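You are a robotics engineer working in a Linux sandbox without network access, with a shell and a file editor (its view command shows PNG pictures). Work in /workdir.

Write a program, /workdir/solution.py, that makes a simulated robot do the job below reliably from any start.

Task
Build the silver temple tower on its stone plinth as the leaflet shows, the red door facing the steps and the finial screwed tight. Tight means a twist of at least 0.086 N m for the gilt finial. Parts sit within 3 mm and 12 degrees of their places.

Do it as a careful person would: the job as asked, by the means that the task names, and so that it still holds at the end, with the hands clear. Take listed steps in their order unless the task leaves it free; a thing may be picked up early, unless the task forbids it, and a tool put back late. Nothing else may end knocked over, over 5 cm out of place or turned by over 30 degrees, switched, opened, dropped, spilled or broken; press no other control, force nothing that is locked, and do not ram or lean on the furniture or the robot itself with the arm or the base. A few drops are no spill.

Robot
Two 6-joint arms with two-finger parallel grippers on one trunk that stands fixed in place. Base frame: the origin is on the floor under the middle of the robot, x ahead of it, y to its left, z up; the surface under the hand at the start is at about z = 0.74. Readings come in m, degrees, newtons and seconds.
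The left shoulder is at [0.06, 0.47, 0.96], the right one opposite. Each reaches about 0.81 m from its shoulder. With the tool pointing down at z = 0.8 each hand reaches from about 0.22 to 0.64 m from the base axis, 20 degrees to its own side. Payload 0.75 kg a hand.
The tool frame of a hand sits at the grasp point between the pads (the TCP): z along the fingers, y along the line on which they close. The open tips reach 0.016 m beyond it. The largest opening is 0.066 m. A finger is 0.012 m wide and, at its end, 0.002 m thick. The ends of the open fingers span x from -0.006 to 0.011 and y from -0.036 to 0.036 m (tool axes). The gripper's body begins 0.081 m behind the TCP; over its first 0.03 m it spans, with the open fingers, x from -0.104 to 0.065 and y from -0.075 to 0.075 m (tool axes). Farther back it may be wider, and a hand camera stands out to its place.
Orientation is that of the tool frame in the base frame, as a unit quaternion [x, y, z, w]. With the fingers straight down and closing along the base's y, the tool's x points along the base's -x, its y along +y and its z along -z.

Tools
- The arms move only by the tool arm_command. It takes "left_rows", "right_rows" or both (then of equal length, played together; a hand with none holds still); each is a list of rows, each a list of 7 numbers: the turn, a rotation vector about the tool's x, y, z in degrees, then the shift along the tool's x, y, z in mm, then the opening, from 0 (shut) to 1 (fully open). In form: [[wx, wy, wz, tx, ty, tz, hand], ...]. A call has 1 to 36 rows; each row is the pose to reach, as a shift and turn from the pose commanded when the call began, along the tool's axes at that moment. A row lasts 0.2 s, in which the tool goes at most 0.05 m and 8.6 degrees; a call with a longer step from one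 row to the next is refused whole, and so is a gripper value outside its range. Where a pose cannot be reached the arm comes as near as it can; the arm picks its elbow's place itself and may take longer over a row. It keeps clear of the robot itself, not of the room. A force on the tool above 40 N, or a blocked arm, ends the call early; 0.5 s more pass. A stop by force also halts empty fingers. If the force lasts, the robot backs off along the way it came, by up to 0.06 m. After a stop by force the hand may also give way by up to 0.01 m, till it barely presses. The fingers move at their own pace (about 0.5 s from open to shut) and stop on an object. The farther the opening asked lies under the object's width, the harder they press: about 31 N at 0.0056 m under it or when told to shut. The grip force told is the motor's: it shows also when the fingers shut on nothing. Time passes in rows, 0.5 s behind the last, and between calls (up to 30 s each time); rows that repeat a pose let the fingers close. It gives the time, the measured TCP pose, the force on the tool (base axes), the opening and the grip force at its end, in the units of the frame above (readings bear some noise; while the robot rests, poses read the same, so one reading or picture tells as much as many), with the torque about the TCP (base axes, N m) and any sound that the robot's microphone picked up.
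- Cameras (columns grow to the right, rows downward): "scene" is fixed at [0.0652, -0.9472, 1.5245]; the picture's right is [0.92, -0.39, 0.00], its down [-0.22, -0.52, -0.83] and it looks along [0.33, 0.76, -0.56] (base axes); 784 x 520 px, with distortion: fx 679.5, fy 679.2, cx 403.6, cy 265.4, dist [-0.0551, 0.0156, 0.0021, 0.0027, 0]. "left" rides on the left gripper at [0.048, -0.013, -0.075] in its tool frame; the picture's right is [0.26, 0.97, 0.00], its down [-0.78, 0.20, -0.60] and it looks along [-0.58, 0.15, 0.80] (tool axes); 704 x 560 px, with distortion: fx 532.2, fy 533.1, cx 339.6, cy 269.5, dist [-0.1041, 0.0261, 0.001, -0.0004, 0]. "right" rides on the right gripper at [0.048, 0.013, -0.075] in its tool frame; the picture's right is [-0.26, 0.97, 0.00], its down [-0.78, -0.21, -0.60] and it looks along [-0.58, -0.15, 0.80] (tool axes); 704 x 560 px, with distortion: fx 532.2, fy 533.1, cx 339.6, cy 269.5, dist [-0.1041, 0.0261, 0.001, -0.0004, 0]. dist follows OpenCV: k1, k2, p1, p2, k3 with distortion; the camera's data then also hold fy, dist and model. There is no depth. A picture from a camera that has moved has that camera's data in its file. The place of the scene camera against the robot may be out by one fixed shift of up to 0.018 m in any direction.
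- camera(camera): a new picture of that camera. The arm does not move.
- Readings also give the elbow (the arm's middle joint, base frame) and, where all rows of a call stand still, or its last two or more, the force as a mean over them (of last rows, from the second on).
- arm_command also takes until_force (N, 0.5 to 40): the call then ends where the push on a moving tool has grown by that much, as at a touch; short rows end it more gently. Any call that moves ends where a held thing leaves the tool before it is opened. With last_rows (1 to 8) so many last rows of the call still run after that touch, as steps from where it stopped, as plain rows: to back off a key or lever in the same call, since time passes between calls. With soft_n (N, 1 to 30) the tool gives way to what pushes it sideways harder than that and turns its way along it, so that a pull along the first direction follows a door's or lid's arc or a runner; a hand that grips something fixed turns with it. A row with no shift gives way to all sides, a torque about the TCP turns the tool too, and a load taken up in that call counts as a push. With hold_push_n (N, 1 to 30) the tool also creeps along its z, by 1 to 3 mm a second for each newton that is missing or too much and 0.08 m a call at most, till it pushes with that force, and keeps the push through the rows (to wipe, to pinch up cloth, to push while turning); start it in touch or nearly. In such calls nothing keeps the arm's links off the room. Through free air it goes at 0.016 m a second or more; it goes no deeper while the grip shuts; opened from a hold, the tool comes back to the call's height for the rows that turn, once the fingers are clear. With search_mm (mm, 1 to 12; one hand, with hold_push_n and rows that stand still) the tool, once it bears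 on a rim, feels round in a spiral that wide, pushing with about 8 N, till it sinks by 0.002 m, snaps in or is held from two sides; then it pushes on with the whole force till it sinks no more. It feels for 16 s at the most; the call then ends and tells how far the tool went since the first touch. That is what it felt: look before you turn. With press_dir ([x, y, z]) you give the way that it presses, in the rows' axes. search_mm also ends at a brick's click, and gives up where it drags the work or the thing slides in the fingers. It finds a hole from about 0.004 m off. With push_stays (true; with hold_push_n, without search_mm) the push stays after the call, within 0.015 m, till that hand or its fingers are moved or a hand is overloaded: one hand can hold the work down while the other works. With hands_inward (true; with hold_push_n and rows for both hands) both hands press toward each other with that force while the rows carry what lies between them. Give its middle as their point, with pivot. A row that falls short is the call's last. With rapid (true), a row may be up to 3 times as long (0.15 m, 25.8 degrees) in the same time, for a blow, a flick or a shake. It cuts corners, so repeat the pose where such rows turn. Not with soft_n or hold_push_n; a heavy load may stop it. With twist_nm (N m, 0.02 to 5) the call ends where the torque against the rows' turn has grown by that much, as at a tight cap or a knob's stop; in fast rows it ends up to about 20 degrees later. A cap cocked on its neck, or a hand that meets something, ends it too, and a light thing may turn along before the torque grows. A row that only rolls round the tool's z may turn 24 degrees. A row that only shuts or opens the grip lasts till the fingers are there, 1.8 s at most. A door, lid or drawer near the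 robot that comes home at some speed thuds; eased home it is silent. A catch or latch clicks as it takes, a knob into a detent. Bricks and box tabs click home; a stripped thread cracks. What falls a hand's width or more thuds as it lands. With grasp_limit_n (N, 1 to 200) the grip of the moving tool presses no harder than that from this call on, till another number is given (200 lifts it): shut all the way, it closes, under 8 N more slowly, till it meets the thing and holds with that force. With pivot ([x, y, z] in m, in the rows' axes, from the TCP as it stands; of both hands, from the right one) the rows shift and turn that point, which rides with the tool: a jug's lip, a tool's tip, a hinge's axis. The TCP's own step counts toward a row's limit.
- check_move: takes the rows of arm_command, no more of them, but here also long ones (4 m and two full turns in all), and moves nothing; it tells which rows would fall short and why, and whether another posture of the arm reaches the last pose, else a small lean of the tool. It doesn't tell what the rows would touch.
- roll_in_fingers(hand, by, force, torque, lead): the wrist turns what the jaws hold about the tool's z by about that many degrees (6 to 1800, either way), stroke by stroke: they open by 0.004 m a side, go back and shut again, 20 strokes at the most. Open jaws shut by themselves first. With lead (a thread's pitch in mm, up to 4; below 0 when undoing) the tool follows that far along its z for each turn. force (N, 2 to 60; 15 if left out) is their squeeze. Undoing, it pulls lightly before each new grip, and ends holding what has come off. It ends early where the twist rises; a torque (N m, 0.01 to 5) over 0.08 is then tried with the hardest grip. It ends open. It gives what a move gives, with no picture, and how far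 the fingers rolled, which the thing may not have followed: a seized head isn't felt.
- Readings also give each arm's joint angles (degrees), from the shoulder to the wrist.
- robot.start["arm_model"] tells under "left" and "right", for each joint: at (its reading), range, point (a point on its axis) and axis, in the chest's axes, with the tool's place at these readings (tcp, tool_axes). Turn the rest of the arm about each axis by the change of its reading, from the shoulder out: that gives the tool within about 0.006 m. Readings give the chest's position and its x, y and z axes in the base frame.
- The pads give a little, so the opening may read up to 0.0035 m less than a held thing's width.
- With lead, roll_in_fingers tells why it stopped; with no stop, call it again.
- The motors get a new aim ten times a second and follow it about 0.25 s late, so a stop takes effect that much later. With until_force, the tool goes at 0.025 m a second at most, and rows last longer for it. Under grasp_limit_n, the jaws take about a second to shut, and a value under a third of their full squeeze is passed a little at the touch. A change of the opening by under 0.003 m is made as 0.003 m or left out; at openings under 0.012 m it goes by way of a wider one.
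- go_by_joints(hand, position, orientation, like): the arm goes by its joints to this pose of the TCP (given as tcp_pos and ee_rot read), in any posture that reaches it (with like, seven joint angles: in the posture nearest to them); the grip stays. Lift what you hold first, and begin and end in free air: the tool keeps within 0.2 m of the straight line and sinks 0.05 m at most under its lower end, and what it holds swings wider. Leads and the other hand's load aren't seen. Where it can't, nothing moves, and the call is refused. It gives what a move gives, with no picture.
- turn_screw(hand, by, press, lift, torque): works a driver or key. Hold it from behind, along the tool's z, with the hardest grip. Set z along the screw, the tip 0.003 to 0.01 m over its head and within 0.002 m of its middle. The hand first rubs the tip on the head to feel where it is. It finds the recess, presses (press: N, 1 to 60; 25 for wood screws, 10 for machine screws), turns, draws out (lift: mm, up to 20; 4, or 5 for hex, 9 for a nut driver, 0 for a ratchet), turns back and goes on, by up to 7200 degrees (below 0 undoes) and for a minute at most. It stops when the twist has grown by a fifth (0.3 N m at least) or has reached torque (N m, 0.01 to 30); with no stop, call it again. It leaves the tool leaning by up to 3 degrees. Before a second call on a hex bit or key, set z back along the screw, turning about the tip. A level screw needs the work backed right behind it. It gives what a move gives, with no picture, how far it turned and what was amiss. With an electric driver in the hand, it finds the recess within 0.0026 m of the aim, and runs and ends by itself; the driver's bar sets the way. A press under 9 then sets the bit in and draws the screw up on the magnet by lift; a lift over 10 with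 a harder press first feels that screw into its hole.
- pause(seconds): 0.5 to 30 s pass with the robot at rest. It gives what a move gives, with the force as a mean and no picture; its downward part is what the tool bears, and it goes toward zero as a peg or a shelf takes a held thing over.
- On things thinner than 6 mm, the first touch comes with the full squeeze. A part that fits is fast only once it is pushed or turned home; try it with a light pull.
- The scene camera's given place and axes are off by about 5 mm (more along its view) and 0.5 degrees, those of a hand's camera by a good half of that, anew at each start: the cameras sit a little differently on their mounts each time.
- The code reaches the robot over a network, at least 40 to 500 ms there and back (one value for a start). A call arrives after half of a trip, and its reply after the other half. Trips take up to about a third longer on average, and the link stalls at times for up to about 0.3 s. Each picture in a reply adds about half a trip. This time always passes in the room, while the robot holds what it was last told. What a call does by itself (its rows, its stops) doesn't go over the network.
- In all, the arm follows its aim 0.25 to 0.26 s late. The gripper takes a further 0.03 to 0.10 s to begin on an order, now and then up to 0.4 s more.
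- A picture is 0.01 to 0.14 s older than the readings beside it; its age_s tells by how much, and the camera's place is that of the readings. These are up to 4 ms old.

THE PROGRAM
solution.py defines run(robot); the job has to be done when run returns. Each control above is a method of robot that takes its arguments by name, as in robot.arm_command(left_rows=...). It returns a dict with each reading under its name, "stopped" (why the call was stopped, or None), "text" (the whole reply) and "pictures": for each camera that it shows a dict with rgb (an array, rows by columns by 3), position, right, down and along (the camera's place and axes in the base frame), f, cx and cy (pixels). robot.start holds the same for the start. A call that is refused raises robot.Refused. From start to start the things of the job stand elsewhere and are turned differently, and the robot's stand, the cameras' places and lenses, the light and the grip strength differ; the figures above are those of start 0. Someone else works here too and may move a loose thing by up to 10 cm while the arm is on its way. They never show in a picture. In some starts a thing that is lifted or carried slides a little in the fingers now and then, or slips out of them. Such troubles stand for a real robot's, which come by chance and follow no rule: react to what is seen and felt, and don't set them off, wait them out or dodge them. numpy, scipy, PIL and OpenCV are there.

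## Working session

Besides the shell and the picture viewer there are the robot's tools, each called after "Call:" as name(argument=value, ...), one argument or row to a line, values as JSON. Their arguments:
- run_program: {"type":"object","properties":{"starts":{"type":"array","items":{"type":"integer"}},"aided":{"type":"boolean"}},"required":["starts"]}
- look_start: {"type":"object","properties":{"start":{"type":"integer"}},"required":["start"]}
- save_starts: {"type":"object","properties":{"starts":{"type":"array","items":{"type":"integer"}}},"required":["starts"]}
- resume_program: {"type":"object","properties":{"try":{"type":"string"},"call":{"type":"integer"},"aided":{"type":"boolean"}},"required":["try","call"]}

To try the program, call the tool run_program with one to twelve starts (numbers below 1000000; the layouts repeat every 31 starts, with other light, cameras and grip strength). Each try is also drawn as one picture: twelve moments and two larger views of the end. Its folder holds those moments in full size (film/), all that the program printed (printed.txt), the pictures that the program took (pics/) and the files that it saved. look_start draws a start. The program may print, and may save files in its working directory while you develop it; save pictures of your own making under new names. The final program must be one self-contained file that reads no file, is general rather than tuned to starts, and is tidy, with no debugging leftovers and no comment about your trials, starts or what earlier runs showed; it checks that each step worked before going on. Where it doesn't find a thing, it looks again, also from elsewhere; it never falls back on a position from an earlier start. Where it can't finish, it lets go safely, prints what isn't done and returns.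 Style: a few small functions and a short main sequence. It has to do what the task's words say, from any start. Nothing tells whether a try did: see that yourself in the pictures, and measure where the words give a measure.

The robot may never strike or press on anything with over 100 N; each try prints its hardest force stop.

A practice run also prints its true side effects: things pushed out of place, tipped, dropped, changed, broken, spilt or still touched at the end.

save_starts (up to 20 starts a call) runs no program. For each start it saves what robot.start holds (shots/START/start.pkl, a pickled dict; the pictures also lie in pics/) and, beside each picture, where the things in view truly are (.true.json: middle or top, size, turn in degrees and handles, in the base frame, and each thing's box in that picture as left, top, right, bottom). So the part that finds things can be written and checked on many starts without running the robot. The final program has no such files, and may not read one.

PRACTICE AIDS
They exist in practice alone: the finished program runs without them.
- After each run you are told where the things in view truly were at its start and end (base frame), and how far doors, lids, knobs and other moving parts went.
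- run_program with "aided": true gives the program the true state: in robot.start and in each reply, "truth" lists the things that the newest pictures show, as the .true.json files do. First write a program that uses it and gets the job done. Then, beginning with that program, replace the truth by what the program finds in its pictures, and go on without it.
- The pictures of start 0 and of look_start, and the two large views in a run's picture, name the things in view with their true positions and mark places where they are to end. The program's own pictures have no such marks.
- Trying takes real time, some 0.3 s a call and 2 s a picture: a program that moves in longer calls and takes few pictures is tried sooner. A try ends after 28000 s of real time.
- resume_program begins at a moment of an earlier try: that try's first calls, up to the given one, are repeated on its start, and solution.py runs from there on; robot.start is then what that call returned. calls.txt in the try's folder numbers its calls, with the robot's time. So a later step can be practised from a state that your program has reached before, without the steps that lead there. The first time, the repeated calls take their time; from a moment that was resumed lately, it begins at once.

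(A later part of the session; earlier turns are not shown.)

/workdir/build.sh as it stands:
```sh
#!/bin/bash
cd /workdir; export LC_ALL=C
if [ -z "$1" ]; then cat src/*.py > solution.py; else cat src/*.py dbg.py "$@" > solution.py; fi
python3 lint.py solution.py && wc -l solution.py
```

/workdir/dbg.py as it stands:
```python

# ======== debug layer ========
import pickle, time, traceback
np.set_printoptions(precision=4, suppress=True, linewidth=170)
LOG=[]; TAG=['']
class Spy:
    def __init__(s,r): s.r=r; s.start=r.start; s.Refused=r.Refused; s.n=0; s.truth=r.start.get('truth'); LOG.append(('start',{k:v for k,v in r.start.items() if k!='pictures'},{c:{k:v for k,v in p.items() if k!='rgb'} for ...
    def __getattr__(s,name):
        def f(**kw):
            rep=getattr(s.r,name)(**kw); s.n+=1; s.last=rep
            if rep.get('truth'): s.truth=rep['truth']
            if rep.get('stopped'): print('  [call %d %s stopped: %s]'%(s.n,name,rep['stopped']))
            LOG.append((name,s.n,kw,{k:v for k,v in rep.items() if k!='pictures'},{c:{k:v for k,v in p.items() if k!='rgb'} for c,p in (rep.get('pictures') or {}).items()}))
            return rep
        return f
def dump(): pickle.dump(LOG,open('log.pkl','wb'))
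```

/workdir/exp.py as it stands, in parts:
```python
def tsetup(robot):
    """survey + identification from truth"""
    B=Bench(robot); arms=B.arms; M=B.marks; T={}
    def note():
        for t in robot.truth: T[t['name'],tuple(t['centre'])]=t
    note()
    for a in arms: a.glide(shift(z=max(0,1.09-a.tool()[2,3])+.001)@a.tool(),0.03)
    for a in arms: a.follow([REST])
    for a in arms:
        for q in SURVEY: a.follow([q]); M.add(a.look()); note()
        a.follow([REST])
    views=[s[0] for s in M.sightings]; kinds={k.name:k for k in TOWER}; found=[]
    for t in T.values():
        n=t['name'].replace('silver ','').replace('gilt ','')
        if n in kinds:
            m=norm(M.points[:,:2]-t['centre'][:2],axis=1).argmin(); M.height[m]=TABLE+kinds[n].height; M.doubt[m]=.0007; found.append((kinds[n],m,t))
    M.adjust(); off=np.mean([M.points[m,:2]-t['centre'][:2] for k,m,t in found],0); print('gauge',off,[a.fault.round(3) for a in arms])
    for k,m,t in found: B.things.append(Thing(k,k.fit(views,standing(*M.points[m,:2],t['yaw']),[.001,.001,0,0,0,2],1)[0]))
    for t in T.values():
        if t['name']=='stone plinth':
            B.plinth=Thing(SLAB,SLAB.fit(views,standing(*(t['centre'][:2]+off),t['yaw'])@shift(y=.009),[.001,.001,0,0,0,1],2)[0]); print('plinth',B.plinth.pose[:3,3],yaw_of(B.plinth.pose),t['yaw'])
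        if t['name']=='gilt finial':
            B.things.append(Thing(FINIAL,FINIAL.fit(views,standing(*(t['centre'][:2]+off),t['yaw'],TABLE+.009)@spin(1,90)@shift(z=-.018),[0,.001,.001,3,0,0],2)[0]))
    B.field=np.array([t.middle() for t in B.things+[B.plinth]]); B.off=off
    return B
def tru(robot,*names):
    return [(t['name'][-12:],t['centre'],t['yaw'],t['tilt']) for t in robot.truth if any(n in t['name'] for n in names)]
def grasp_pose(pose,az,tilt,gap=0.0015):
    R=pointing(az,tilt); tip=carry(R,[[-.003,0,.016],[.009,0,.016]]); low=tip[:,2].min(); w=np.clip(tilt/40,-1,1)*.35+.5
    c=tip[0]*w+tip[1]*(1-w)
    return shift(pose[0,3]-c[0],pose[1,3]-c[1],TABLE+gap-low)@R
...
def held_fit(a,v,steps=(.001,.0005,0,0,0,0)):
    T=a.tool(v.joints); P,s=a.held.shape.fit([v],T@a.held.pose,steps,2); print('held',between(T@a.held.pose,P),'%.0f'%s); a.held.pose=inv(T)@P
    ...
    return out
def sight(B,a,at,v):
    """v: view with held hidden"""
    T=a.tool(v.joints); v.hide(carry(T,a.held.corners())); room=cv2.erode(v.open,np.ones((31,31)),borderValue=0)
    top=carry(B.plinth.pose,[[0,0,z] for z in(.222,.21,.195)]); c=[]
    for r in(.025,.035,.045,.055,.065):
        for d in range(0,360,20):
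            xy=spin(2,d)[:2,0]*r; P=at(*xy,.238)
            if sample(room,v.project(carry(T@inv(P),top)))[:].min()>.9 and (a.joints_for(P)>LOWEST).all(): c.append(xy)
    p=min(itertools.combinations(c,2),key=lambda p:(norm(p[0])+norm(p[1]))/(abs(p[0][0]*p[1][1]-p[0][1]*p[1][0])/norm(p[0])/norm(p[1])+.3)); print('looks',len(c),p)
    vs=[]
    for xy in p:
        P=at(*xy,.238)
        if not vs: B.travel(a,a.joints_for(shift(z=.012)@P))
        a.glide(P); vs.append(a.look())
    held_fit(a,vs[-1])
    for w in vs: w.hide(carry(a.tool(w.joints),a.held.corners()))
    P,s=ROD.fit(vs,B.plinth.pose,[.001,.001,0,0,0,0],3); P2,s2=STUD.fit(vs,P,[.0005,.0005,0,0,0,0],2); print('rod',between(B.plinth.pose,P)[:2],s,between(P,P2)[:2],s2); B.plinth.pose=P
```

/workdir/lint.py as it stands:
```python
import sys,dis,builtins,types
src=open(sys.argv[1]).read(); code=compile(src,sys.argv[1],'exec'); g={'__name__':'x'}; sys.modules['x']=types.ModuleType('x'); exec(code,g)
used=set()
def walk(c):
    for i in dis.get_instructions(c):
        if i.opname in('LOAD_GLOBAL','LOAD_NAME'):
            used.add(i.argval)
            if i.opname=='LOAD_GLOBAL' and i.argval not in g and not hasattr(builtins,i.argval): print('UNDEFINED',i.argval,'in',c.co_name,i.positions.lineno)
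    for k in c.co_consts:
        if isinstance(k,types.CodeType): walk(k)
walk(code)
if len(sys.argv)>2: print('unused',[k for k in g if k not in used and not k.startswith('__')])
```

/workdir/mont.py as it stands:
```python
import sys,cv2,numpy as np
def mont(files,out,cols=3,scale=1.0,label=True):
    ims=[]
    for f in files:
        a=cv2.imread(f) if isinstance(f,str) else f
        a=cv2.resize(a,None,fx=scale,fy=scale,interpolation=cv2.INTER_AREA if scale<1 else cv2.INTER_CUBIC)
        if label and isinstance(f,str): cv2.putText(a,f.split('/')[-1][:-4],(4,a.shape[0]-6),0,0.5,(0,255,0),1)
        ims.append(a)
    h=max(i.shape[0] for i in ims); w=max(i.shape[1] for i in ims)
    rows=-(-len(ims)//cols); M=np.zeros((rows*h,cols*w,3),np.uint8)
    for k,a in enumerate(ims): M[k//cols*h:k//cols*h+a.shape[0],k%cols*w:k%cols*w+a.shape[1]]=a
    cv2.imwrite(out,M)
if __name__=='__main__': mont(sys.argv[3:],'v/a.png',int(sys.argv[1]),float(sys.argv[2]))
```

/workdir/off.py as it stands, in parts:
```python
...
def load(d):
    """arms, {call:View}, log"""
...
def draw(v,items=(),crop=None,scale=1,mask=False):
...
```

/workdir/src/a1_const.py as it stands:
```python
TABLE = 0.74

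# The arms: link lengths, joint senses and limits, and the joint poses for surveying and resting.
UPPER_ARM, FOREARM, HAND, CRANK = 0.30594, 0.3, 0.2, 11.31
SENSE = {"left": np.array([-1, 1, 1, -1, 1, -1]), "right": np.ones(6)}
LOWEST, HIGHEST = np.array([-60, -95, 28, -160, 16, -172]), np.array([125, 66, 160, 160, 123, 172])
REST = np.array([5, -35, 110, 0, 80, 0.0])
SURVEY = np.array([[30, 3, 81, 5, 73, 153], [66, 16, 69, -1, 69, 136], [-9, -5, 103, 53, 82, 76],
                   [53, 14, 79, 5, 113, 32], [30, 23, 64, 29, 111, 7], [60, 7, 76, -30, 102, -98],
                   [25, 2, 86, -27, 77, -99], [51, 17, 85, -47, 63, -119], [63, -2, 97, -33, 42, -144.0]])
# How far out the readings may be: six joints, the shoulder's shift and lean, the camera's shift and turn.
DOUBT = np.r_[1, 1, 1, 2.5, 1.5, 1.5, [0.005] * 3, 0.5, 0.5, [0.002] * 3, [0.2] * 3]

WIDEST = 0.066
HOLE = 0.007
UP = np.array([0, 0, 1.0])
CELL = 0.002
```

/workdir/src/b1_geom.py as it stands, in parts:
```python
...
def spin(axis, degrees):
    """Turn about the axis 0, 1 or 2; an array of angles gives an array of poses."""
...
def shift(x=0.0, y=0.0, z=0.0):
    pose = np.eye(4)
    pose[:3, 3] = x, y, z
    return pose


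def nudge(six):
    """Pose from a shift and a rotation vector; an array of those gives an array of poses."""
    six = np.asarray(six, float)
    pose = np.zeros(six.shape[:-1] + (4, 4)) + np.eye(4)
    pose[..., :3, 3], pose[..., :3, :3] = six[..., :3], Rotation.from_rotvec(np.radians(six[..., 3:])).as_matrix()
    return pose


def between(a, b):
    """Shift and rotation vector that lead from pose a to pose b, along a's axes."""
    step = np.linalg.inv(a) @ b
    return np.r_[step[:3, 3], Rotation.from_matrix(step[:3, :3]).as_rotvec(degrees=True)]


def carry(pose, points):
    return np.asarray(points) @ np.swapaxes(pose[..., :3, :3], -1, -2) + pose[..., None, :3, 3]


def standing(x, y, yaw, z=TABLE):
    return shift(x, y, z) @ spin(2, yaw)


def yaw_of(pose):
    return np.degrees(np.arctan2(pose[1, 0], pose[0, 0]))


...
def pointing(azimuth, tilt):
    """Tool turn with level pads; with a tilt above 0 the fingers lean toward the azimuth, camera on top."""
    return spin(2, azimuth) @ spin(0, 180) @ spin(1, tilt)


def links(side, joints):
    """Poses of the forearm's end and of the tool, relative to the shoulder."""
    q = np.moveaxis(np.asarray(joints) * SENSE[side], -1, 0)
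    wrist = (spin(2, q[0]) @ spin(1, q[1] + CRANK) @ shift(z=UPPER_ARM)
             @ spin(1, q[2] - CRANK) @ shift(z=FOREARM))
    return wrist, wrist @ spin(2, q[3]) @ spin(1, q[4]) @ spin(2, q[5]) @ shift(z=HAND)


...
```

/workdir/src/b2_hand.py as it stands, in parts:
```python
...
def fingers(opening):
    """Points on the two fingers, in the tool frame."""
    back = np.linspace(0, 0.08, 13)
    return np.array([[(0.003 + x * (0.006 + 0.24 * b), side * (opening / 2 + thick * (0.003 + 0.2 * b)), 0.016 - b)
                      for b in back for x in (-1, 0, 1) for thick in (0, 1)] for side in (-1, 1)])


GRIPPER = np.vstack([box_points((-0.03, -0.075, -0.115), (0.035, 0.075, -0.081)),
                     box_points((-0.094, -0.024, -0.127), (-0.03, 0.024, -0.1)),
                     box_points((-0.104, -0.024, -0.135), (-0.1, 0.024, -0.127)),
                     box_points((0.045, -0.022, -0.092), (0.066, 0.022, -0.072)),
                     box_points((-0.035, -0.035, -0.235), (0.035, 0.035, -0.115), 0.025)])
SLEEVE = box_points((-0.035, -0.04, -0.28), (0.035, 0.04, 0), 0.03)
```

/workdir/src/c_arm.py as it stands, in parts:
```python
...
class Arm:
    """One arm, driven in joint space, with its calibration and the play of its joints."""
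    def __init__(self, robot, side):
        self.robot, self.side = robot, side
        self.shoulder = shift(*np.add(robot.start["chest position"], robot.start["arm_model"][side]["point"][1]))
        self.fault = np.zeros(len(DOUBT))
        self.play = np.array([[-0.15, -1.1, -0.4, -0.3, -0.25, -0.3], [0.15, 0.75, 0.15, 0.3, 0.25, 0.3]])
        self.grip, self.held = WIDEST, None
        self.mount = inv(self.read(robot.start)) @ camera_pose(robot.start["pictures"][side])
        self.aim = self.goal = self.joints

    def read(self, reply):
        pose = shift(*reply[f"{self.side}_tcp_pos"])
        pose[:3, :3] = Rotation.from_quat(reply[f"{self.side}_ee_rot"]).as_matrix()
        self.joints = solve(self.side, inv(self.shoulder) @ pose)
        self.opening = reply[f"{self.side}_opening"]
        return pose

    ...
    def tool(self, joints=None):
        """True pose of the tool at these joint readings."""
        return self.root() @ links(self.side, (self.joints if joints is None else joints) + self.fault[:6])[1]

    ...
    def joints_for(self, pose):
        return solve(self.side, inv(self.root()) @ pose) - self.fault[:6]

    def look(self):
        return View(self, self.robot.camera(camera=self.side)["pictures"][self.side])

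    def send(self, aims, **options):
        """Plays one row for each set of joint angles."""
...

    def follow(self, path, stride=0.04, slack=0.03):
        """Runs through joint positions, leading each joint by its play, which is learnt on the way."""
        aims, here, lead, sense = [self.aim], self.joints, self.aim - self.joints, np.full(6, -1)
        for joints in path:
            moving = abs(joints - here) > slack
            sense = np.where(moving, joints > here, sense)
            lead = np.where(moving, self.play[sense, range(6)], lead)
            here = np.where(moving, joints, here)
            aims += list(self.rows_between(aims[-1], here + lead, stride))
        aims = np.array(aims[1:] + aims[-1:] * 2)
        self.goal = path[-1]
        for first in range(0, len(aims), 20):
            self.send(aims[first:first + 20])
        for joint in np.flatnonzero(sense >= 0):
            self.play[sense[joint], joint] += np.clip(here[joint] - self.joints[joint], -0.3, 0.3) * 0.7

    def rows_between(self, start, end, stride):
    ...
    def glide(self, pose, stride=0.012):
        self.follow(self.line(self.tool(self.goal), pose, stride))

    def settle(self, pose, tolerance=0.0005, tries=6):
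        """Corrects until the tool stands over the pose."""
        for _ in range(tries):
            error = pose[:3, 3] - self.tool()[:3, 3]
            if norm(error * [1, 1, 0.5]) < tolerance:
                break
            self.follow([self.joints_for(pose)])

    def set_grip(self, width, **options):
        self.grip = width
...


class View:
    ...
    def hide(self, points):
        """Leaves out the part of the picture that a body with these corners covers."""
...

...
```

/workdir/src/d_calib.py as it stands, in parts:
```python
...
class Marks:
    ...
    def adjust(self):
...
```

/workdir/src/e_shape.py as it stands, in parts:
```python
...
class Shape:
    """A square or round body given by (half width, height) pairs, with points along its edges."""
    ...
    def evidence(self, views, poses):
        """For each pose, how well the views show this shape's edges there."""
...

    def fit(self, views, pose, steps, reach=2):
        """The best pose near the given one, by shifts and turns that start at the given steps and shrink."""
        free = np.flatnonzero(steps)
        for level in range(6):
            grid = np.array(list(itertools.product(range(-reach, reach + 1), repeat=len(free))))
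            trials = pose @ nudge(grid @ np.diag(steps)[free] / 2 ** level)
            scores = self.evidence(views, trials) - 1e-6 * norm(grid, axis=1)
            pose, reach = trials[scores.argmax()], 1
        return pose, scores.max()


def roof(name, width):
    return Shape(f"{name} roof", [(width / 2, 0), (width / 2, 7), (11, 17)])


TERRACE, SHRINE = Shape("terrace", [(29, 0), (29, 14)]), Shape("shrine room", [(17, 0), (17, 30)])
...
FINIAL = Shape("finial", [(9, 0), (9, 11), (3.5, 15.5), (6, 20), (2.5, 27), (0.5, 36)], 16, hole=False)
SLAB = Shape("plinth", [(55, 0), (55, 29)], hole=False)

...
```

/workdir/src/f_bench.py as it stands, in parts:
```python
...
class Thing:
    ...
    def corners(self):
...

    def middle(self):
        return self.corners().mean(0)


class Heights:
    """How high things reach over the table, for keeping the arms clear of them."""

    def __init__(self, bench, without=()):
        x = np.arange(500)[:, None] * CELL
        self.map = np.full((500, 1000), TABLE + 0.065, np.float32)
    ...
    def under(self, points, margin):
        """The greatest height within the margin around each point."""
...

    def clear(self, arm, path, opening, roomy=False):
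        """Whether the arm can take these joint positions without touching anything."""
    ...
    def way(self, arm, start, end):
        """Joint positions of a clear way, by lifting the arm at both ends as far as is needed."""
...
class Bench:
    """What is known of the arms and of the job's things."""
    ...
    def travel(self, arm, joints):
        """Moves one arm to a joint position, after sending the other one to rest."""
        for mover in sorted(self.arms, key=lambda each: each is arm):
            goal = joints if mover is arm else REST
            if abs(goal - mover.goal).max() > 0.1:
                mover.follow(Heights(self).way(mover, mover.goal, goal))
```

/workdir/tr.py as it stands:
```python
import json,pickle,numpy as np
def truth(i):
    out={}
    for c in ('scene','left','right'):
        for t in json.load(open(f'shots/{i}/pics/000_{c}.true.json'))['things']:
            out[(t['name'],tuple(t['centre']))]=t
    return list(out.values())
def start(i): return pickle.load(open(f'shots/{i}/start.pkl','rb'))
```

```bash
cd /workdir
python3 - <<'E'
from off import *
for i in range(31):
    T={t['name']:t for t in truth(i)}; p=np.array(T['stone plinth']['centre'][:2]); f=np.array(T['gilt finial']['centre'][:2])
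    print(i,'plinth L %.2f R %.2f'%tuple(norm(p-[.06,s*.47]) for s in(1,-1)),'finial L %.2f R %.2f'%tuple(norm(f-[.06,s*.47]) for s in(1,-1)),end=' | ' if i%2==0 else '\n')
print()
Q=[REST,*SURVEY,REST]
for a,b in zip(Q,Q[1:]):
    w,t=(shift(.06,-.47,.96)@p for p in links('right',np.linspace(a,b,40))); P=np.concatenate([carry(t,GRIPPER),carry(t,fingers(.066).reshape(-1,3)),carry(w,SLEEVE)],1).reshape(-1,3)
    print(P[:,2].min().round(3),P[:,0].max().round(3),P[:,1].max().round(2),end='; ')
print()
arms,V,L=load('runs/012_start0'); a=arms[1]
for l in L[1:]:
    if l[0]=='arm_command' and 49<l[1]<66: print(l[1],len(l[2]['right_rows']),np.round(l[2]['right_rows'][-1],1),l[3]['right_tcp_pos'],l[3]['right_joint angles'][:4],l[3]['right_opening'])
E
```

```text
0 plinth L 0.57 R 0.61 finial L 0.69 R 0.56 | 1 plinth L 0.57 R 0.62 finial L 0.48 R 0.86
2 plinth L 0.52 R 0.56 finial L 0.58 R 0.43 | 3 plinth L 0.72 R 0.58 finial L 0.40 R 0.62
4 plinth L 0.68 R 0.62 finial L 0.45 R 0.59 | 5 plinth L 0.58 R 0.66 finial L 0.82 R 0.43
6 plinth L 0.54 R 0.62 finial L 0.59 R 0.50 | 7 plinth L 0.70 R 0.56 finial L 0.46 R 0.71
8 plinth L 0.59 R 0.53 finial L 0.42 R 0.71 | 9 plinth L 0.42 R 0.71 finial L 0.48 R 0.51
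10 plinth L 0.63 R 0.51 finial L 0.79 R 0.66 | 11 plinth L 0.68 R 0.74 finial L 0.39 R 0.85
12 plinth L 0.57 R 0.69 finial L 0.33 R 0.84 | 13 plinth L 0.55 R 0.71 finial L 0.54 R 0.49
14 plinth L 0.58 R 0.60 finial L 0.43 R 0.74 | 15 plinth L 0.55 R 0.60 finial L 0.39 R 0.70
16 plinth L 0.65 R 0.71 finial L 0.50 R 0.66 | 17 plinth L 0.68 R 0.52 finial L 0.55 R 0.63
18 plinth L 0.65 R 0.57 finial L 0.46 R 0.55 | 19 plinth L 0.65 R 0.57 finial L 0.33 R 0.72
20 plinth L 0.30 R 0.77 finial L 0.64 R 0.78 | 21 plinth L 0.58 R 0.62 finial L 0.48 R 0.87
22 plinth L 0.55 R 0.63 finial L 0.61 R 0.42 | 23 plinth L 0.63 R 0.55 finial L 0.73 R 0.46
24 plinth L 0.52 R 0.58 finial L 0.44 R 0.86 | 25 plinth L 0.61 R 0.64 finial L 0.49 R 0.84
26 plinth L 0.62 R 0.59 finial L 0.40 R 0.84 | 27 plinth L 0.71 R 0.67 finial L 0.78 R 0.48
28 plinth L 0.53 R 0.63 finial L 0.70 R 0.37 | 29 plinth L 0.61 R 0.61 finial L 0.61 R 0.46
30 plinth L 0.60 R 0.70 finial L 0.62 R 0.55 | 
1.085 0.498 -0.18; 1.052 0.498 0.05; 1.047 0.495 0.05; 1.021 0.484 -0.07; 1.021 0.527 -0.07; 1.029 0.527 -0.06; 1.075 0.52 -0.07; 1.007 0.526 -0.06; 1.007 0.495 -0.03; 1.095 0.436 -0.03; 
50 5 [ -0.2   0.3  -0.8 -18.7  -2.1  26.8   1. ] [0.5344, 0.0099, 0.7677] [39.1, 64.1, 0.0, 47.6] 0.0659
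51 3 [ 0.1  0.4  0.2  9.6 -0.2 -9.6  1. ] [0.532, 0.0096, 0.7666] [39.2, 64.1, 0.0, 47.5] 0.0659
52 3 [-0.6  0.3 -0.6  1.6  1.9 -1.   1. ] [0.5336, 0.011, 0.768] [39.3, 64.1, 0.0, 47.5] 0.0659
53 4 [  0.9  -0.7  -0.  -17.1  -8.   23.3   1. ] [0.5307, 0.0155, 0.7551] [39.7, 65.8, 0.0, 46.7] 0.0659
54 3 [ -0.2   0.6  -0.3   8.7   3.  -11.4   1. ] [0.5287, 0.0141, 0.7537] [39.6, 65.8, 0.0, 46.8] 0.0659
55 3 [-0.4  0.2  1.  -0.8  2.9 -1.   1. ] [0.5302, 0.0121, 0.7517] [39.5, 65.8, 0.0, 47.3] 0.0659
56 3 [-0.5  0.5 -0.1  3.9  4.2 -3.   1. ] [0.5325, 0.0115, 0.7528] [39.3, 65.7, 0.0, 47.2] 0.0659
57 3 [ 0.4 -0.5 -0.7 -3.5 -1.7  0.5  1. ] [0.5323, 0.011, 0.7528] [39.3, 65.7, 0.0, 47.2] 0.0659
58 3 [-0.3  0.3  0.3  3.2  2.2 -1.8  1. ] [0.5331, 0.0108, 0.7546] [39.2, 65.7, 0.0, 46.9] 0.0659
59 3 [-0. -0. -0.  0.  0.  0.  0.] [0.5341, 0.011, 0.7563] [39.2, 65.7, 0.0, 46.6] 0.057
60 7 [  0.1  -0.3   0.2  27.5   1.8 -38.9   0. ] [0.5315, 0.0085, 0.7928] [39.2, 61.0, 0.0, 48.5] 0.057
62 12 [  12.5    0.9  -16.4  138.6 -143.6 -162.2    0. ] [0.3861, 0.0491, 1.0032] [49.8, 36.6, 0.0, 53.6] 0.057
63 3 [-0.3  0.5 -0.2 -6.6  1.4  7.9  0. ] [0.3865, 0.049, 0.9926] [49.6, 36.5, 0.0, 55.9] 0.057
65 9 [  0.2  -0.   -0.3 -53.4 -36.2 -42.4   0. ] [0.3634, -0.0246, 0.9956] [45.7, 20.9, 0.0, 81.3] 0.057
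```

```bash
cd /workdir && cat > t3.py <<'E'
def run(robot):
    robot=Spy(robot)
    try:
        arms=[Arm(robot,s) for s in('left','right')]
        for a in arms: a.glide(shift(z=max(0,1.09-a.tool()[2,3])+.001)@a.tool(),0.03)
        for a in arms: a.follow([REST])
        a=arms[1]; q=a.joints_for(shift(.40,-.08,1.02)@pointing(25,35)); a.follow([q]); print(q)
        for name,d in (('+3',3),('-3',-3),('+.3',.3),('+.3',.3),('-.3',-.3),('-.3',-.3),('-.3',-.3)):
            q=q+d*np.array([1,-1,1,1,1,1]); a.send(np.array(list(a.rows_between(a.aim,q,.04)))); out=[(a.aim-a.joints)]
            for s in(.5,1,2,4,8):
                a.read(robot.pause(seconds=s)); out.append(a.aim-a.joints)
            print(name); print(np.array(out).T.round(2))
    finally: dump()
E
./build.sh t3.py
```

```text
539 solution.py
```

Call:
run_program(
  starts=[2],
  aided=true,
)

```text
start 2: the program ran to its end; ended at 152 s after 48 calls; force stops 0; side effects: none; picture: runs/013_start2/film.png
truly, at the start (base frame, m): stone plinth middle [0.329, 0.026, 0.851], turned -97.0 degrees; silver terrace middle [0.482, 0.073, 0.747], turned 65.0 degrees; silver shrine room middle [0.343, 0.158, 0.755], turned 60.0 degrees; widest silver roof middle [0.24, 0.266, 0.748], turned -88.0 degrees; gilt spacer middle [0.467, 0.354, 0.745], turned 137.0 degrees; wide silver roof middle [0.497, -0.055, 0.748], turned -20.0 degrees; gilt spacer middle [0.549, 0.079, 0.745], turned -80.0 degrees; medium silver roof middle [0.463, 0.205, 0.748], turned -34.0 degrees; gilt spacer middle [0.407, -0.17, 0.745], turned 123.0 degrees; narrow silver roof middle [0.392, -0.245, 0.748], turned 141.0 degrees; gilt spacer middle [0.185, 0.125, 0.745], turned 93.0 degrees; narrowest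 silver roof middle [0.209, 0.005, 0.748], turned 47.0 degrees; silver crown block middle [0.249, -0.265, 0.745], turned -26.0 degrees; gilt finial middle [0.235, -0.079, 0.749], turned 178.0 degrees; yellow calico mop middle [0.275, -0.355, 0.748], turned -90.0 degrees; red polish stick middle [0.209, -0.37, 0.767], turned -100.0 degrees
truly, at the end (base frame, m): stone plinth middle [0.329, 0.026, 0.851], turned -97.0 degrees; silver terrace middle [0.482, 0.073, 0.747], turned 65.0 degrees; silver shrine room middle [0.343, 0.158, 0.755], turned 60.0 degrees; widest silver roof middle [0.24, 0.266, 0.748], turned -88.0 degrees; gilt spacer middle [0.467, 0.354, 0.745], turned 137.0 degrees; wide silver roof middle [0.497, -0.055, 0.748], turned -20.0 degrees; gilt spacer middle [0.549, 0.079, 0.745], turned -80.0 degrees; medium silver roof middle [0.463, 0.205, 0.748], turned -34.0 degrees; gilt spacer middle [0.407, -0.17, 0.745], turned 123.0 degrees; narrow silver roof middle [0.392, -0.245, 0.748], turned 141.0 degrees; gilt spacer middle [0.185, 0.125, 0.745], turned 93.0 degrees; narrowest silver roof middle [0.209, 0.005, 0.748], turned 47.0 degrees; silver crown block middle [0.249, -0.265, 0.745], turned -26.0 degrees; gilt finial middle [0.235, -0.079, 0.749], turned 178.0 degrees; leaflet middle [0.693, -0.021, 0.873], turned -91.0 degrees; steel roller middle [0.41, 0.525, 0.765], turned -2.0 degrees
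[  55.362    11.9059   89.0929  -22.2211   50.0512 -139.667 ]
+3
[[-0.01 -0.06 -0.07 -0.1  -0.14 -0.2 ]
 [-1.48 -1.51 -1.46 -1.35 -1.23 -1.02]
 [ 0.37  0.49  0.42  0.27  0.21  0.08]
 [ 0.53  0.41  0.42  0.44  0.44  0.48]
 [ 0.05 -0.3  -0.29 -0.27 -0.34 -0.28]
 [ 0.06 -0.   -0.02 -0.07 -0.09 -0.16]]
-3
[[-0.07 -0.04 -0.06 -0.02  0.01  0.06]
 [ 0.71  0.52  0.49  0.48  0.39  0.28]
 [-0.45 -0.03  0.03  0.07  0.24  0.33]
 [-0.4  -0.37 -0.26 -0.26 -0.31 -0.33]
 [-0.56 -0.7  -0.67 -0.52 -0.58 -0.55]
 [ 0.08  0.15  0.08  0.1   0.18  0.23]]
+.3
[[ 0.14  0.18  0.18  0.2   0.11  0.13]
 [-0.02 -0.01 -0.01 -0.01 -0.04  0.02]
 [ 0.25  0.21  0.2   0.14  0.07 -0.09]
 [ 0.19 -0.03 -0.02 -0.17  0.03 -0.06]
 [-0.14 -0.07 -0.06 -0.05 -0.09  0.12]
 [ 0.12  0.24  0.23  0.43  0.13  0.25]]
+.3
[[ 0.11  0.08  0.07  0.06  0.05  0.05]
 [-0.32 -0.3  -0.27 -0.32 -0.25 -0.2 ]
 [ 0.29  0.24  0.18  0.22  0.1   0.08]
 [ 0.13  0.15  0.17  0.04  0.04  0.03]
 [-0.06 -0.04 -0.01 -0.11 -0.02 -0.05]
 [ 0.35  0.31  0.28  0.32  0.42  0.44]]
-.3
[[-0.19 -0.21 -0.13 -0.16 -0.14 -0.12]
 [ 0.07  0.08  0.06  0.08  0.04  0.04]
 [-0.11 -0.15 -0.05 -0.13 -0.04 -0.04]
 [-0.01  0.16 -0.11  0.18  0.15  0.14]
 [-0.35 -0.29 -0.31 -0.1  -0.14 -0.13]
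 [ 0.1  -0.14  0.08 -0.11 -0.05 -0.03]]
-.3
[[-0.1  -0.14 -0.14 -0.15 -0.13 -0.12]
 [ 0.33  0.32  0.29  0.28  0.26  0.19]
 [-0.32 -0.34 -0.3  -0.28 -0.27 -0.23]
 [-0.01  0.32  0.31  0.31  0.26  0.27]
 [-0.13  0.03  0.02  0.01  0.04  0.08]
 [-0.13 -0.46 -0.45 -0.46 -0.31 -0.32]]
-.3
[[-0.19 -0.17 -0.24 -0.21 -0.14 -0.12]
 [ 0.47  0.52  0.45  0.41  0.42  0.25]
 [-0.22 -0.29 -0.11  0.   -0.02  0.22]
 [-0.12 -0.1   0.03 -0.01 -0.01 -0.04]
 [-0.3  -0.13 -0.36 -0.42 -0.23 -0.46]
 [-0.25 -0.28 -0.46 -0.39 -0.36 -0.38]]
```

```bash
cd /workdir && python3 - <<'E'
from off import *
L=pickle.load(open('runs/013_start2/log.pkl','rb'))
S=L[0][1]; A=shift(*S['right_tcp_pos']); A[:3,:3]=Rotation.from_quat(S['right_ee_rot']).as_matrix()
for l in L[1:]:
    if l[0]=='arm_command' and 'right_rows' in l[2]:
        r=np.array(l[2]['right_rows'][-1]); A=A@nudge(np.r_[r[3:6]/1000,r[:3]]); print()
    if l[1]>5:
        P=shift(*l[3]['right_tcp_pos']); P[:3,:3]=Rotation.from_quat(l[3]['right_ee_rot']).as_matrix()
        print(l[0][:3],l[3]['time_s'],((A-P)[:3,3]*1000).round(1),Rotation.from_matrix(A[:3,:3]@P[:3,:3].T).as_rotvec(degrees=True).round(2),np.delete(l[3]['right_joint angles'],2),l[3]['right_elbow'])
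E
```

```text
arm 16.6 [ 1.2  2.  -3.8] [-0.2  -0.15  0.55] [  55.5   12.3   88.4  -22.5   50.3 -139.4] [0.1292, -0.3691, 1.24]

arm 17.6 [-2.8 -2.   9.7] [ 1.2  -0.1  -0.19] [  58.4   10.6   91.5  -19.9   53.1 -136.6] [0.1199, -0.3731, 1.244]
pau 18.7 [-2.  -1.8  9.8] [ 1.33 -0.33 -0.04] [  58.4   10.5   91.6  -19.7   53.2 -136.6] [0.119, -0.374, 1.2439]
pau 20.4 [-1.8 -1.6  9.8] [ 1.33 -0.33 -0.04] [  58.4   10.4   91.7  -19.7   53.2 -136.6] [0.119, -0.374, 1.2439]
pau 23.0 [-1.3 -1.2  9.7] [ 1.33 -0.33 -0.04] [  58.5   10.4   91.8  -19.7   53.2 -136.6] [0.119, -0.374, 1.2439]
pau 27.6 [-0.8 -0.9  9.2] [ 1.33 -0.33 -0.04] [  58.5   10.2   91.9  -19.7   53.2 -136.6] [0.1182, -0.375, 1.2448]
pau 36.2 [-0.2 -0.7  8.1] [ 1.2  -0.25 -0.06] [  58.5   10.    91.9  -19.7   53.3 -136.6] [0.1182, -0.375, 1.2448]

arm 37.0 [ 3.3  2.8 -2. ] [ 0.05 -0.42  0.15] [  55.5   11.3   89.4  -21.9   50.6 -139.7] [0.127, -0.373, 1.242]
pau 38.1 [ 2.2  1.9 -3. ] [ 0.03 -0.31  0.16] [  55.4   11.5   89.   -21.9   50.6 -139.8] [0.127, -0.373, 1.242]
pau 39.7 [ 1.9  1.6 -3.3] [ 0.01 -0.21  0.16] [  55.4   11.6   89.   -21.9   50.6 -139.8] [0.127, -0.373, 1.242]
pau 42.3 [ 1.4  1.3 -3.7] [-0.13 -0.12  0.14] [  55.3   11.6   88.9  -22.    50.6 -139.8] [0.1271, -0.3719, 1.2421]
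pau 46.9 [ 0.9  1.  -3.9] [-0.13 -0.12  0.14] [  55.3   11.7   88.7  -22.    50.6 -139.8] [0.1279, -0.372, 1.2421]
pau 55.5 [ 0.3  0.8 -3.6] [-0.13 -0.12  0.14] [  55.3   11.8   88.6  -22.    50.5 -139.8] [0.1279, -0.372, 1.2421]

arm 56.3 [-1.7  0.6 -1.5] [0.09 0.25 0.05] [  55.5   11.8   89.   -22.1   50.5 -139.6] [0.1279, -0.372, 1.2421]
pau 57.4 [-1.5  0.5 -1.2] [0.   0.12 0.01] [  55.5   11.8   89.   -22.    50.4 -139.6] [0.1279, -0.372, 1.2421]
pau 59.0 [-1.5  0.5 -1.1] [0.   0.12 0.01] [  55.5   11.8   89.1  -22.    50.4 -139.6] [0.128, -0.371, 1.242]
pau 61.6 [-1.2  0.6 -0.6] [ 0.06  0.02 -0.11] [  55.5   11.8   89.1  -22.    50.4 -139.6] [0.128, -0.371, 1.242]
pau 66.2 [-0.9  0.7 -0. ] [0.13 0.03 0.03] [  55.5   11.8   89.2  -22.    50.4 -139.6] [0.128, -0.371, 1.242]
pau 74.8 [-0.6  0.6  0.4] [ 0.06  0.02 -0.11] [  55.6   11.8   89.3  -22.    50.3 -139.5] [0.128, -0.371, 1.242]

arm 75.6 [-1.8 -0.3  0.8] [ 0.32  0.14 -0.19] [  55.8   11.8   89.3  -21.8   50.6 -139.4] [0.1268, -0.371, 1.242]
pau 76.7 [-1.6 -0.3  0.9] [ 0.32  0.14 -0.19] [  55.9   11.8   89.3  -21.8   50.7 -139.4] [0.1268, -0.371, 1.242]
pau 78.2 [-1.4 -0.2  1. ] [ 0.32  0.14 -0.19] [  55.9   11.7   89.4  -21.8   50.7 -139.4] [0.1268, -0.371, 1.242]
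pau 80.8 [-1.1 -0.3  1.4] [ 0.35  0.   -0.17] [  55.9   11.7   89.4  -21.8   50.7 -139.4] [0.1268, -0.371, 1.242]
pau 85.4 [-0.8 -0.2  1.5] [ 0.38  0.04 -0.3 ] [  55.9   11.7   89.4  -21.8   50.7 -139.4] [0.1268, -0.371, 1.242]
pau 94.1 [-0.7  0.   1.2] [ 0.38  0.04 -0.3 ] [  56.    11.7   89.5  -21.8   50.8 -139.4] [0.1268, -0.371, 1.242]

arm 94.9 [2.  0.3 0.7] [ 0.36 -0.17 -0.14] [  55.9   11.7   89.4  -22.    50.6 -139.4] [0.1268, -0.371, 1.242]
pau 96.0 [1.8 0.3 0.6] [ 0.3  -0.07 -0.02] [  55.8   11.7   89.4  -22.    50.6 -139.4] [0.1268, -0.371, 1.242]
pau 97.6 [1.6 0.2 0.4] [ 0.22 -0.2  -0.06] [  55.8   11.7   89.4  -22.    50.6 -139.4] [0.1268, -0.371, 1.242]
pau 100.2 [1.2 0.  0.2] [ 0.17  0.04 -0.07] [  55.8   11.7   89.4  -22.1   50.5 -139.4] [0.1268, -0.371, 1.242]
pau 104.8 [ 0.9 -0.1 -0. ] [ 0.17  0.04 -0.07] [  55.8   11.7   89.3  -22.1   50.5 -139.4] [0.1268, -0.371, 1.242]
pau 113.4 [ 0.8  0.  -0. ] [ 0.17  0.04 -0.07] [  55.8   11.7   89.3  -22.1   50.5 -139.4] [0.1268, -0.371, 1.242]

arm 114.3 [ 1.7  1.1 -0.6] [ 0.02 -0.09  0.06] [  55.4   11.7   89.3  -22.3   50.2 -139.5] [0.1279, -0.3719, 1.2421]
pau 115.4 [ 1.2  0.8 -0.9] [-0.07  0.15  0.16] [  55.4   11.7   89.3  -22.4   50.  -139.4] [0.1279, -0.3719, 1.2421]
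pau 117.0 [ 1.1  0.7 -0.9] [-0.07  0.15  0.16] [  55.4   11.7   89.3  -22.4   50.  -139.4] [0.1279, -0.3719, 1.2421]
pau 119.6 [ 1.1  0.6 -0.9] [-0.07  0.15  0.16] [  55.4   11.8   89.3  -22.5   49.9 -139.4] [0.1279, -0.3719, 1.2421]
pau 124.2 [ 1.   0.5 -0.8] [-0.04  0.15  0.06] [  55.5   11.8   89.2  -22.5   49.9 -139.4] [0.1279, -0.3719, 1.2421]
pau 132.8 [ 0.8  0.3 -0.5] [-0.04  0.15  0.06] [  55.5   11.8   89.2  -22.5   49.9 -139.4] [0.1281, -0.371, 1.241]

arm 133.6 [ 2.6  0.7 -2.1] [-0.16 -0.16  0.15] [  55.3   11.9   88.9  -22.5   50.  -139.7] [0.1281, -0.371, 1.241]
pau 134.7 [ 2.4  0.6 -2.4] [-0.29 -0.08  0.13] [  55.3   11.9   88.9  -22.5   50.  -139.7] [0.1281, -0.371, 1.241]
pau 136.3 [ 2.4  0.4 -2.8] [-0.21 -0.06  0.27] [  55.2   11.9   88.8  -22.5   50.  -139.7] [0.1281, -0.371, 1.241]
pau 138.8 [ 2.1  0.3 -3.1] [-0.21 -0.06  0.27] [  55.2   11.9   88.7  -22.5   50.  -139.7] [0.129, -0.371, 1.2411]
pau 143.4 [ 1.5  0.2 -3.3] [-0.34  0.02  0.24] [  55.2   12.    88.6  -22.5   50.  -139.7] [0.129, -0.371, 1.2411]
pau 152.0 [ 1.   0.1 -3.1] [-0.25 -0.07  0.37] [  55.2   12.1   88.5  -22.5   50.1 -139.7] [0.129, -0.371, 1.2411]
```

```bash
cd /workdir && python3 - <<'E'
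s=open('/workdir/src/c_arm.py').read()
s=s.replace('''        pose = shift(*reply[f"{self.side}_tcp_pos"])
        pose[:3, :3] = Rotation.from_quat(reply[f"{self.side}_ee_rot"]).as_matrix()
''','''        pose = links(self.side, np.delete(reply[f"{self.side}_joint angles"], 2))[1]
        pose[:3, 3] = reply[f"{self.side}_tcp_pos"]
''')
s=s.replace('''    def follow(self, path, stride=0.04, slack=0.03):''','''    def anchor(self):
        """Commands the present pose outright, so that later rows count from a known one."""
        pose = self.shoulder @ links(self.side, self.joints)[1]
        self.aim = self.goal = self.joints
        self.read(self.robot.go_by_joints(
            hand=self.side, position=pose[:3, 3].tolist(), like=np.insert(self.joints, 2, 0).tolist(),
            orientation=Rotation.from_matrix(pose[:3, :3]).as_quat().tolist()))

    def follow(self, path, stride=0.04, learn=False):''')
s=s.replace("moving = abs(joints - here) > slack","moving = abs(joints - here) > SLACK")
s=s.replace("for joint in np.flatnonzero(sense >= 0):","for joint in np.flatnonzero((sense >= 0) & learn):")
s=s.replace("            self.follow([self.joints_for(pose)])","            self.follow([self.joints_for(pose)], learn=True)")
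s=s.replace("[[-0.15, -1.1, -0.4, -0.3, -0.25, -0.3], [0.15, 0.75, 0.15, 0.3, 0.25, 0.3]]","[[-0.15, -1.6, -0.4, -0.3, -0.3, -0.3], [0.15, 0.2, 0.2, 0.3, 0.2, 0.3]]")
s=s.replace("aims = np.array(aims[1:] + aims[-1:] * 2)","aims = np.array(aims[1:] + aims[-1:] * 3)")
open('/workdir/src/c_arm.py','w').write(s)
s=open('/workdir/src/e_shape.py').read()
i=s.index("    def fit("); j=s.index("def roof(")
s=s[:i]+'''    def fit(self, views, pose, steps, reach=2):
        """The best pose near the given one, by shifts and turns that start at the given steps and shrink."""
        free, best = np.flatnonzero(steps), np.zeros(np.count_nonzero(steps))
        top = shift(z=self.height)
        for scale in (1, 1, 0.5, 0.5, 0.25, 0.25, 0.12, 0.12, 0.06):
            grid = best + np.array(list(itertools.product(range(-reach, reach + 1), repeat=len(free)))) * scale
            trials = pose @ top @ nudge(grid @ np.diag(steps)[free]) @ inv(top)
            scores = self.evidence(views, trials) - 0.03 * (grid ** 2).sum(1)
            best, reach = grid[scores.argmax()], 1
        return trials[scores.argmax()], scores.max()


'''+s[j:]
s=s.replace('[(55, 0), (55, 29)]','[(55, 0), (55, 28)]')
open('/workdir/src/e_shape.py','w').write(s)
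s=open('/workdir/src/f_bench.py').read()
s=s.replace('''    def middle(self):
        return self.corners().mean(0)
''','''    def middle(self):
        return self.corners().mean(0)

    def lying(self):
        return abs(self.pose[2, 2]) < 0.7

    def opening(self):
        return min(2 * self.shape.half + 0.014, WIDEST)
''')
s=s.replace("mover.follow(Heights(self).way(mover, mover.goal, goal))","mover.follow(Heights(self).way(mover, mover.goal, goal), learn=True)")
open('/workdir/src/f_bench.py','w').write(s)
E
echo "SLACK = np.array([0.03, 0.08, 0.06, 0.12, 0.1, 0.2])" >> src/a1_const.py
cat > src/h_moves.py <<'E'

# ---------------------------------------------------------------- picking up and setting down

@dataclass
class Move:
    """How to carry a thing: the arm, the grasp, and the pose that the thing is to get."""
    arm: Arm
    azimuth: float
    tilt: float
    goal: np.ndarray


def grasp_pose(thing, azimuth, tilt):
    """Tool pose with the fingertips just clear of the table and of the plane of the thing's foot."""
    tool = pointing(azimuth, tilt)
    tips = carry(tool, [[-0.003, 0, 0.016], [0.009, 0, 0.016]])
    axis, foot = thing.pose[:3, 2], thing.pose[:3, 3]
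    if thing.lying():
        tool[:3, 3] = foot + axis * (0.0015 - (tips @ axis).min())
    else:
        tool[:3, 3] = foot - tips.mean(0) - (tips[0] - tips[1]) * np.clip(tilt / 110, -0.35, 0.35)
    tool[2, 3] = TABLE + (0.008 if thing.shape is SHRINE else 0.002) - tips[:, 2].min()
    return tool


def column(arm, pose, height):
    """Joint positions along the vertical over a tool pose."""
    return np.array([arm.joints_for(shift(z=z) @ pose) for z in np.linspace(0, height, int(height / 0.06) + 2)])


def grasps(heights, arms, thing, tilts):
    """The grasps that the arms can reach without touching anything else."""
    if thing.lying():
        azimuths = yaw_of(thing.pose @ spin(1, -90)) + np.array([0, 180])
    else:
        azimuths = yaw_of(thing.pose) + np.arange(0, 360, 30 if thing.shape.round else 90)
    for tilt, arm, azimuth in itertools.product(tilts, arms, azimuths):
        grasp = grasp_pose(thing, azimuth, tilt)
        if heights.clear(arm, column(arm, grasp, HOVER), thing.opening()):
            yield arm, azimuth, tilt, grasp


def pick(bench, thing, move):
    """Takes a close look at the thing, grips it and lifts it a little."""
    arm = move.arm
    bench.travel(arm, arm.joints_for(shift(z=HOVER) @ grasp_pose(thing, move.azimuth, move.tilt)))
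    view, before = arm.look(), thing.pose
    steps = [0, 0.002, 0.002, 3, 0, 0] if thing.lying() else [0.002, 0.002, 0, 0, 0, 2 * (not thing.shape.round)]
    thing.pose, score = thing.shape.fit([view], before, steps)
    print('refit', between(before, thing.pose), score)
    azimuth = move.azimuth + yaw_of(thing.pose @ inv(before))
    grasp = grasp_pose(thing, azimuth, move.tilt)
    arm.set_grip(thing.opening())
    for height in (0.012, 0):
        arm.glide(shift(z=height) @ grasp)
        arm.settle(shift(z=height) @ grasp, 0.001, 4)
    held = inv(arm.tool()) @ thing.pose
    arm.set_grip(0)
    print('opening', arm.opening, between(grasp, arm.tool()))
    held = inv(grasp) @ thing.pose
    arm.held = Thing(thing.shape, held)
    bench.things.remove(thing)
    arm.glide(shift(z=HOVER) @ grasp)


def check_hold(arm):
    """Measures how the thing lies between the pads, and gives the view with the thing left out."""
    view, held = arm.look(), arm.held
    tool = arm.tool(view.joints)
    across = abs(held.pose[1, :3]).argmax()
    steps = np.r_[[0.001] * 3, 0, 0, 0]
    steps[across], steps[3 + across] = 0.0003, 2
    pose, score = held.shape.fit([view], tool @ held.pose, steps)
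    print('held', between(tool @ held.pose, pose), score)
    held.pose = inv(tool) @ pose
    view.hide(carry(tool, held.corners()))
    return view


def let_go(bench, arm, pose, rise):
    """Opens the fingers, notes the thing at the pose and draws the hand straight up."""
    thing, arm.held = Thing(arm.held.shape, pose), None
    bench.things.append(thing)
    arm.set_grip(thing.opening())
    arm.glide(shift(z=rise) @ arm.tool(arm.goal))
    arm.set_grip(WIDEST)
    return thing


def resting(shape, pose):
    """The pose, raised or lowered so that the shape touches the table."""
    return shift(z=TABLE - Thing(shape, pose).corners()[:, 2].min()) @ pose


def set_down(bench, move):
    arm = move.arm
    bench.travel(arm, arm.joints_for(shift(z=HOVER) @ move.goal @ inv(arm.held.pose)))
    check_hold(arm)
    for height in (0.012, 0):
        release = shift(z=height) @ move.goal @ inv(arm.held.pose)
        arm.glide(release)
        arm.settle(release, 0.001, 2)
    return let_go(bench, arm, move.goal, HOVER)

E
echo "HOVER = 0.06" >> src/a1_const.py
python3 - <<'E'
s=open('/workdir/exp.py').read()
s=s.replace("    for a in arms: a.follow([REST])\n","    for a in arms: a.anchor(); a.follow([REST],learn=True)\n")
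s=s.replace("a.follow([q]); M.add","a.follow([q],learn=True); print((a.joints-q).round(2),end=''); M.add")
s=s.replace("    M.adjust(); off","    print([a.play for a in arms]); M.adjust(); off")
i=s.index("def grasp_pose"); j=s.index("def sight")
s=s[:i]+s[j:]
s=s.replace("    held_fit(a,vs[-1])\n","").replace("a.glide(P); vs.append(a.look())","a.glide(P); vs.append(check_hold(a))")
s=s.replace("[[0,0,z] for z in(.222,.21,.195)]","[[0,0,z] for z in(.222,.21,.195)]")
open('/workdir/exp.py','w').write(s)
E
cat > t4.py <<'E'
def run(robot):
    robot=Spy(robot)
    try:
        B=tsetup(robot); f=[t for t in B.things if t.shape is FINIAL][0]; print(f.pose); H=Heights(B,[f]); a=B.arms[0]
        spots=sorted(([x,y] for x in np.arange(.22,.6,.02) for y in np.arange(-.4,.44,.02) if H.under(np.array([x,y,0]),.045)<TABLE+.001),key=lambda s:norm(s-f.pose[:2,3]))
        def plan():
            for arm,az,tilt,G in grasps(H,B.arms,f,(42,38)):
                print('grasp',arm.side,az,tilt)
                for s in spots:
                    for yaw in range(0,360,30):
                        goal=resting(FINIAL,standing(*s,yaw)@pointing(0,-42)@inv(G)@f.pose); goal[:2,3]=s
                        if goal[2,2]>.9 and H.clear(arm,column(arm,goal@inv(f.pose)@G,HOVER),.032) and any(grasps(H,[a],Thing(FINIAL,standing(*s,0)),(0,))): return Move(arm,az,tilt,goal)
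        m=plan(); print(m.goal); pick(B,f,m); check_hold(m.arm); f=set_down(B,m); f.pose=standing(*f.pose[:2,3],0); m.arm.look(); print(tru(robot,'finial'),f.pose[:3,3]-[*B.off,0])
        arm,az,tilt,G=next(grasps(Heights(B,[f]),[a],f,(0,))); pick(B,f,Move(a,az,0,None)); v=check_hold(a); print(a.held.pose)
        az2=min(range(0,360,30),key=lambda z:abs(a.joints_for(standing(*B.plinth.pose[:2,3],z,.96)@inv(a.held.pose))[5]))
        base=lambda:standing(*B.plinth.pose[:2,3],az2)
        at=lambda x,y,z: base()@shift(x,y,z)@inv(a.held.pose)
        sight(B,a,at,v)
        def rel(tag): print(tag,(between(base(),a.tool()@a.held.pose)*[1e3,1e3,1e3,1,1,1]).round(1),(a.aim-a.joints).round(2))
        a.glide(at(0,0,.235)); a.settle(at(0,0,.235)); a.glide(at(0,0,.226)); a.settle(at(0,0,.226)); rel('over'); a.look()
        for z in(.222,.219,.216): a.follow([a.joints_for(at(0,0,z))]); rel(z)
        a.look(); print(tru(robot,'finial','plinth'),'call',robot.n)
        for k in range(5):
            r=robot.roll_in_fingers(hand=a.side,by=1080,force=15,torque=.12,lead=.8); a.read(r); rel('rolled'); print(r['text'][-330:] if k else r['text'],r['stopped']); a.look(); print(tru(robot,'finial','plinth'))
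    finally: dump()
E
./build.sh exp.py t4.py
```

```text
715 solution.py
```

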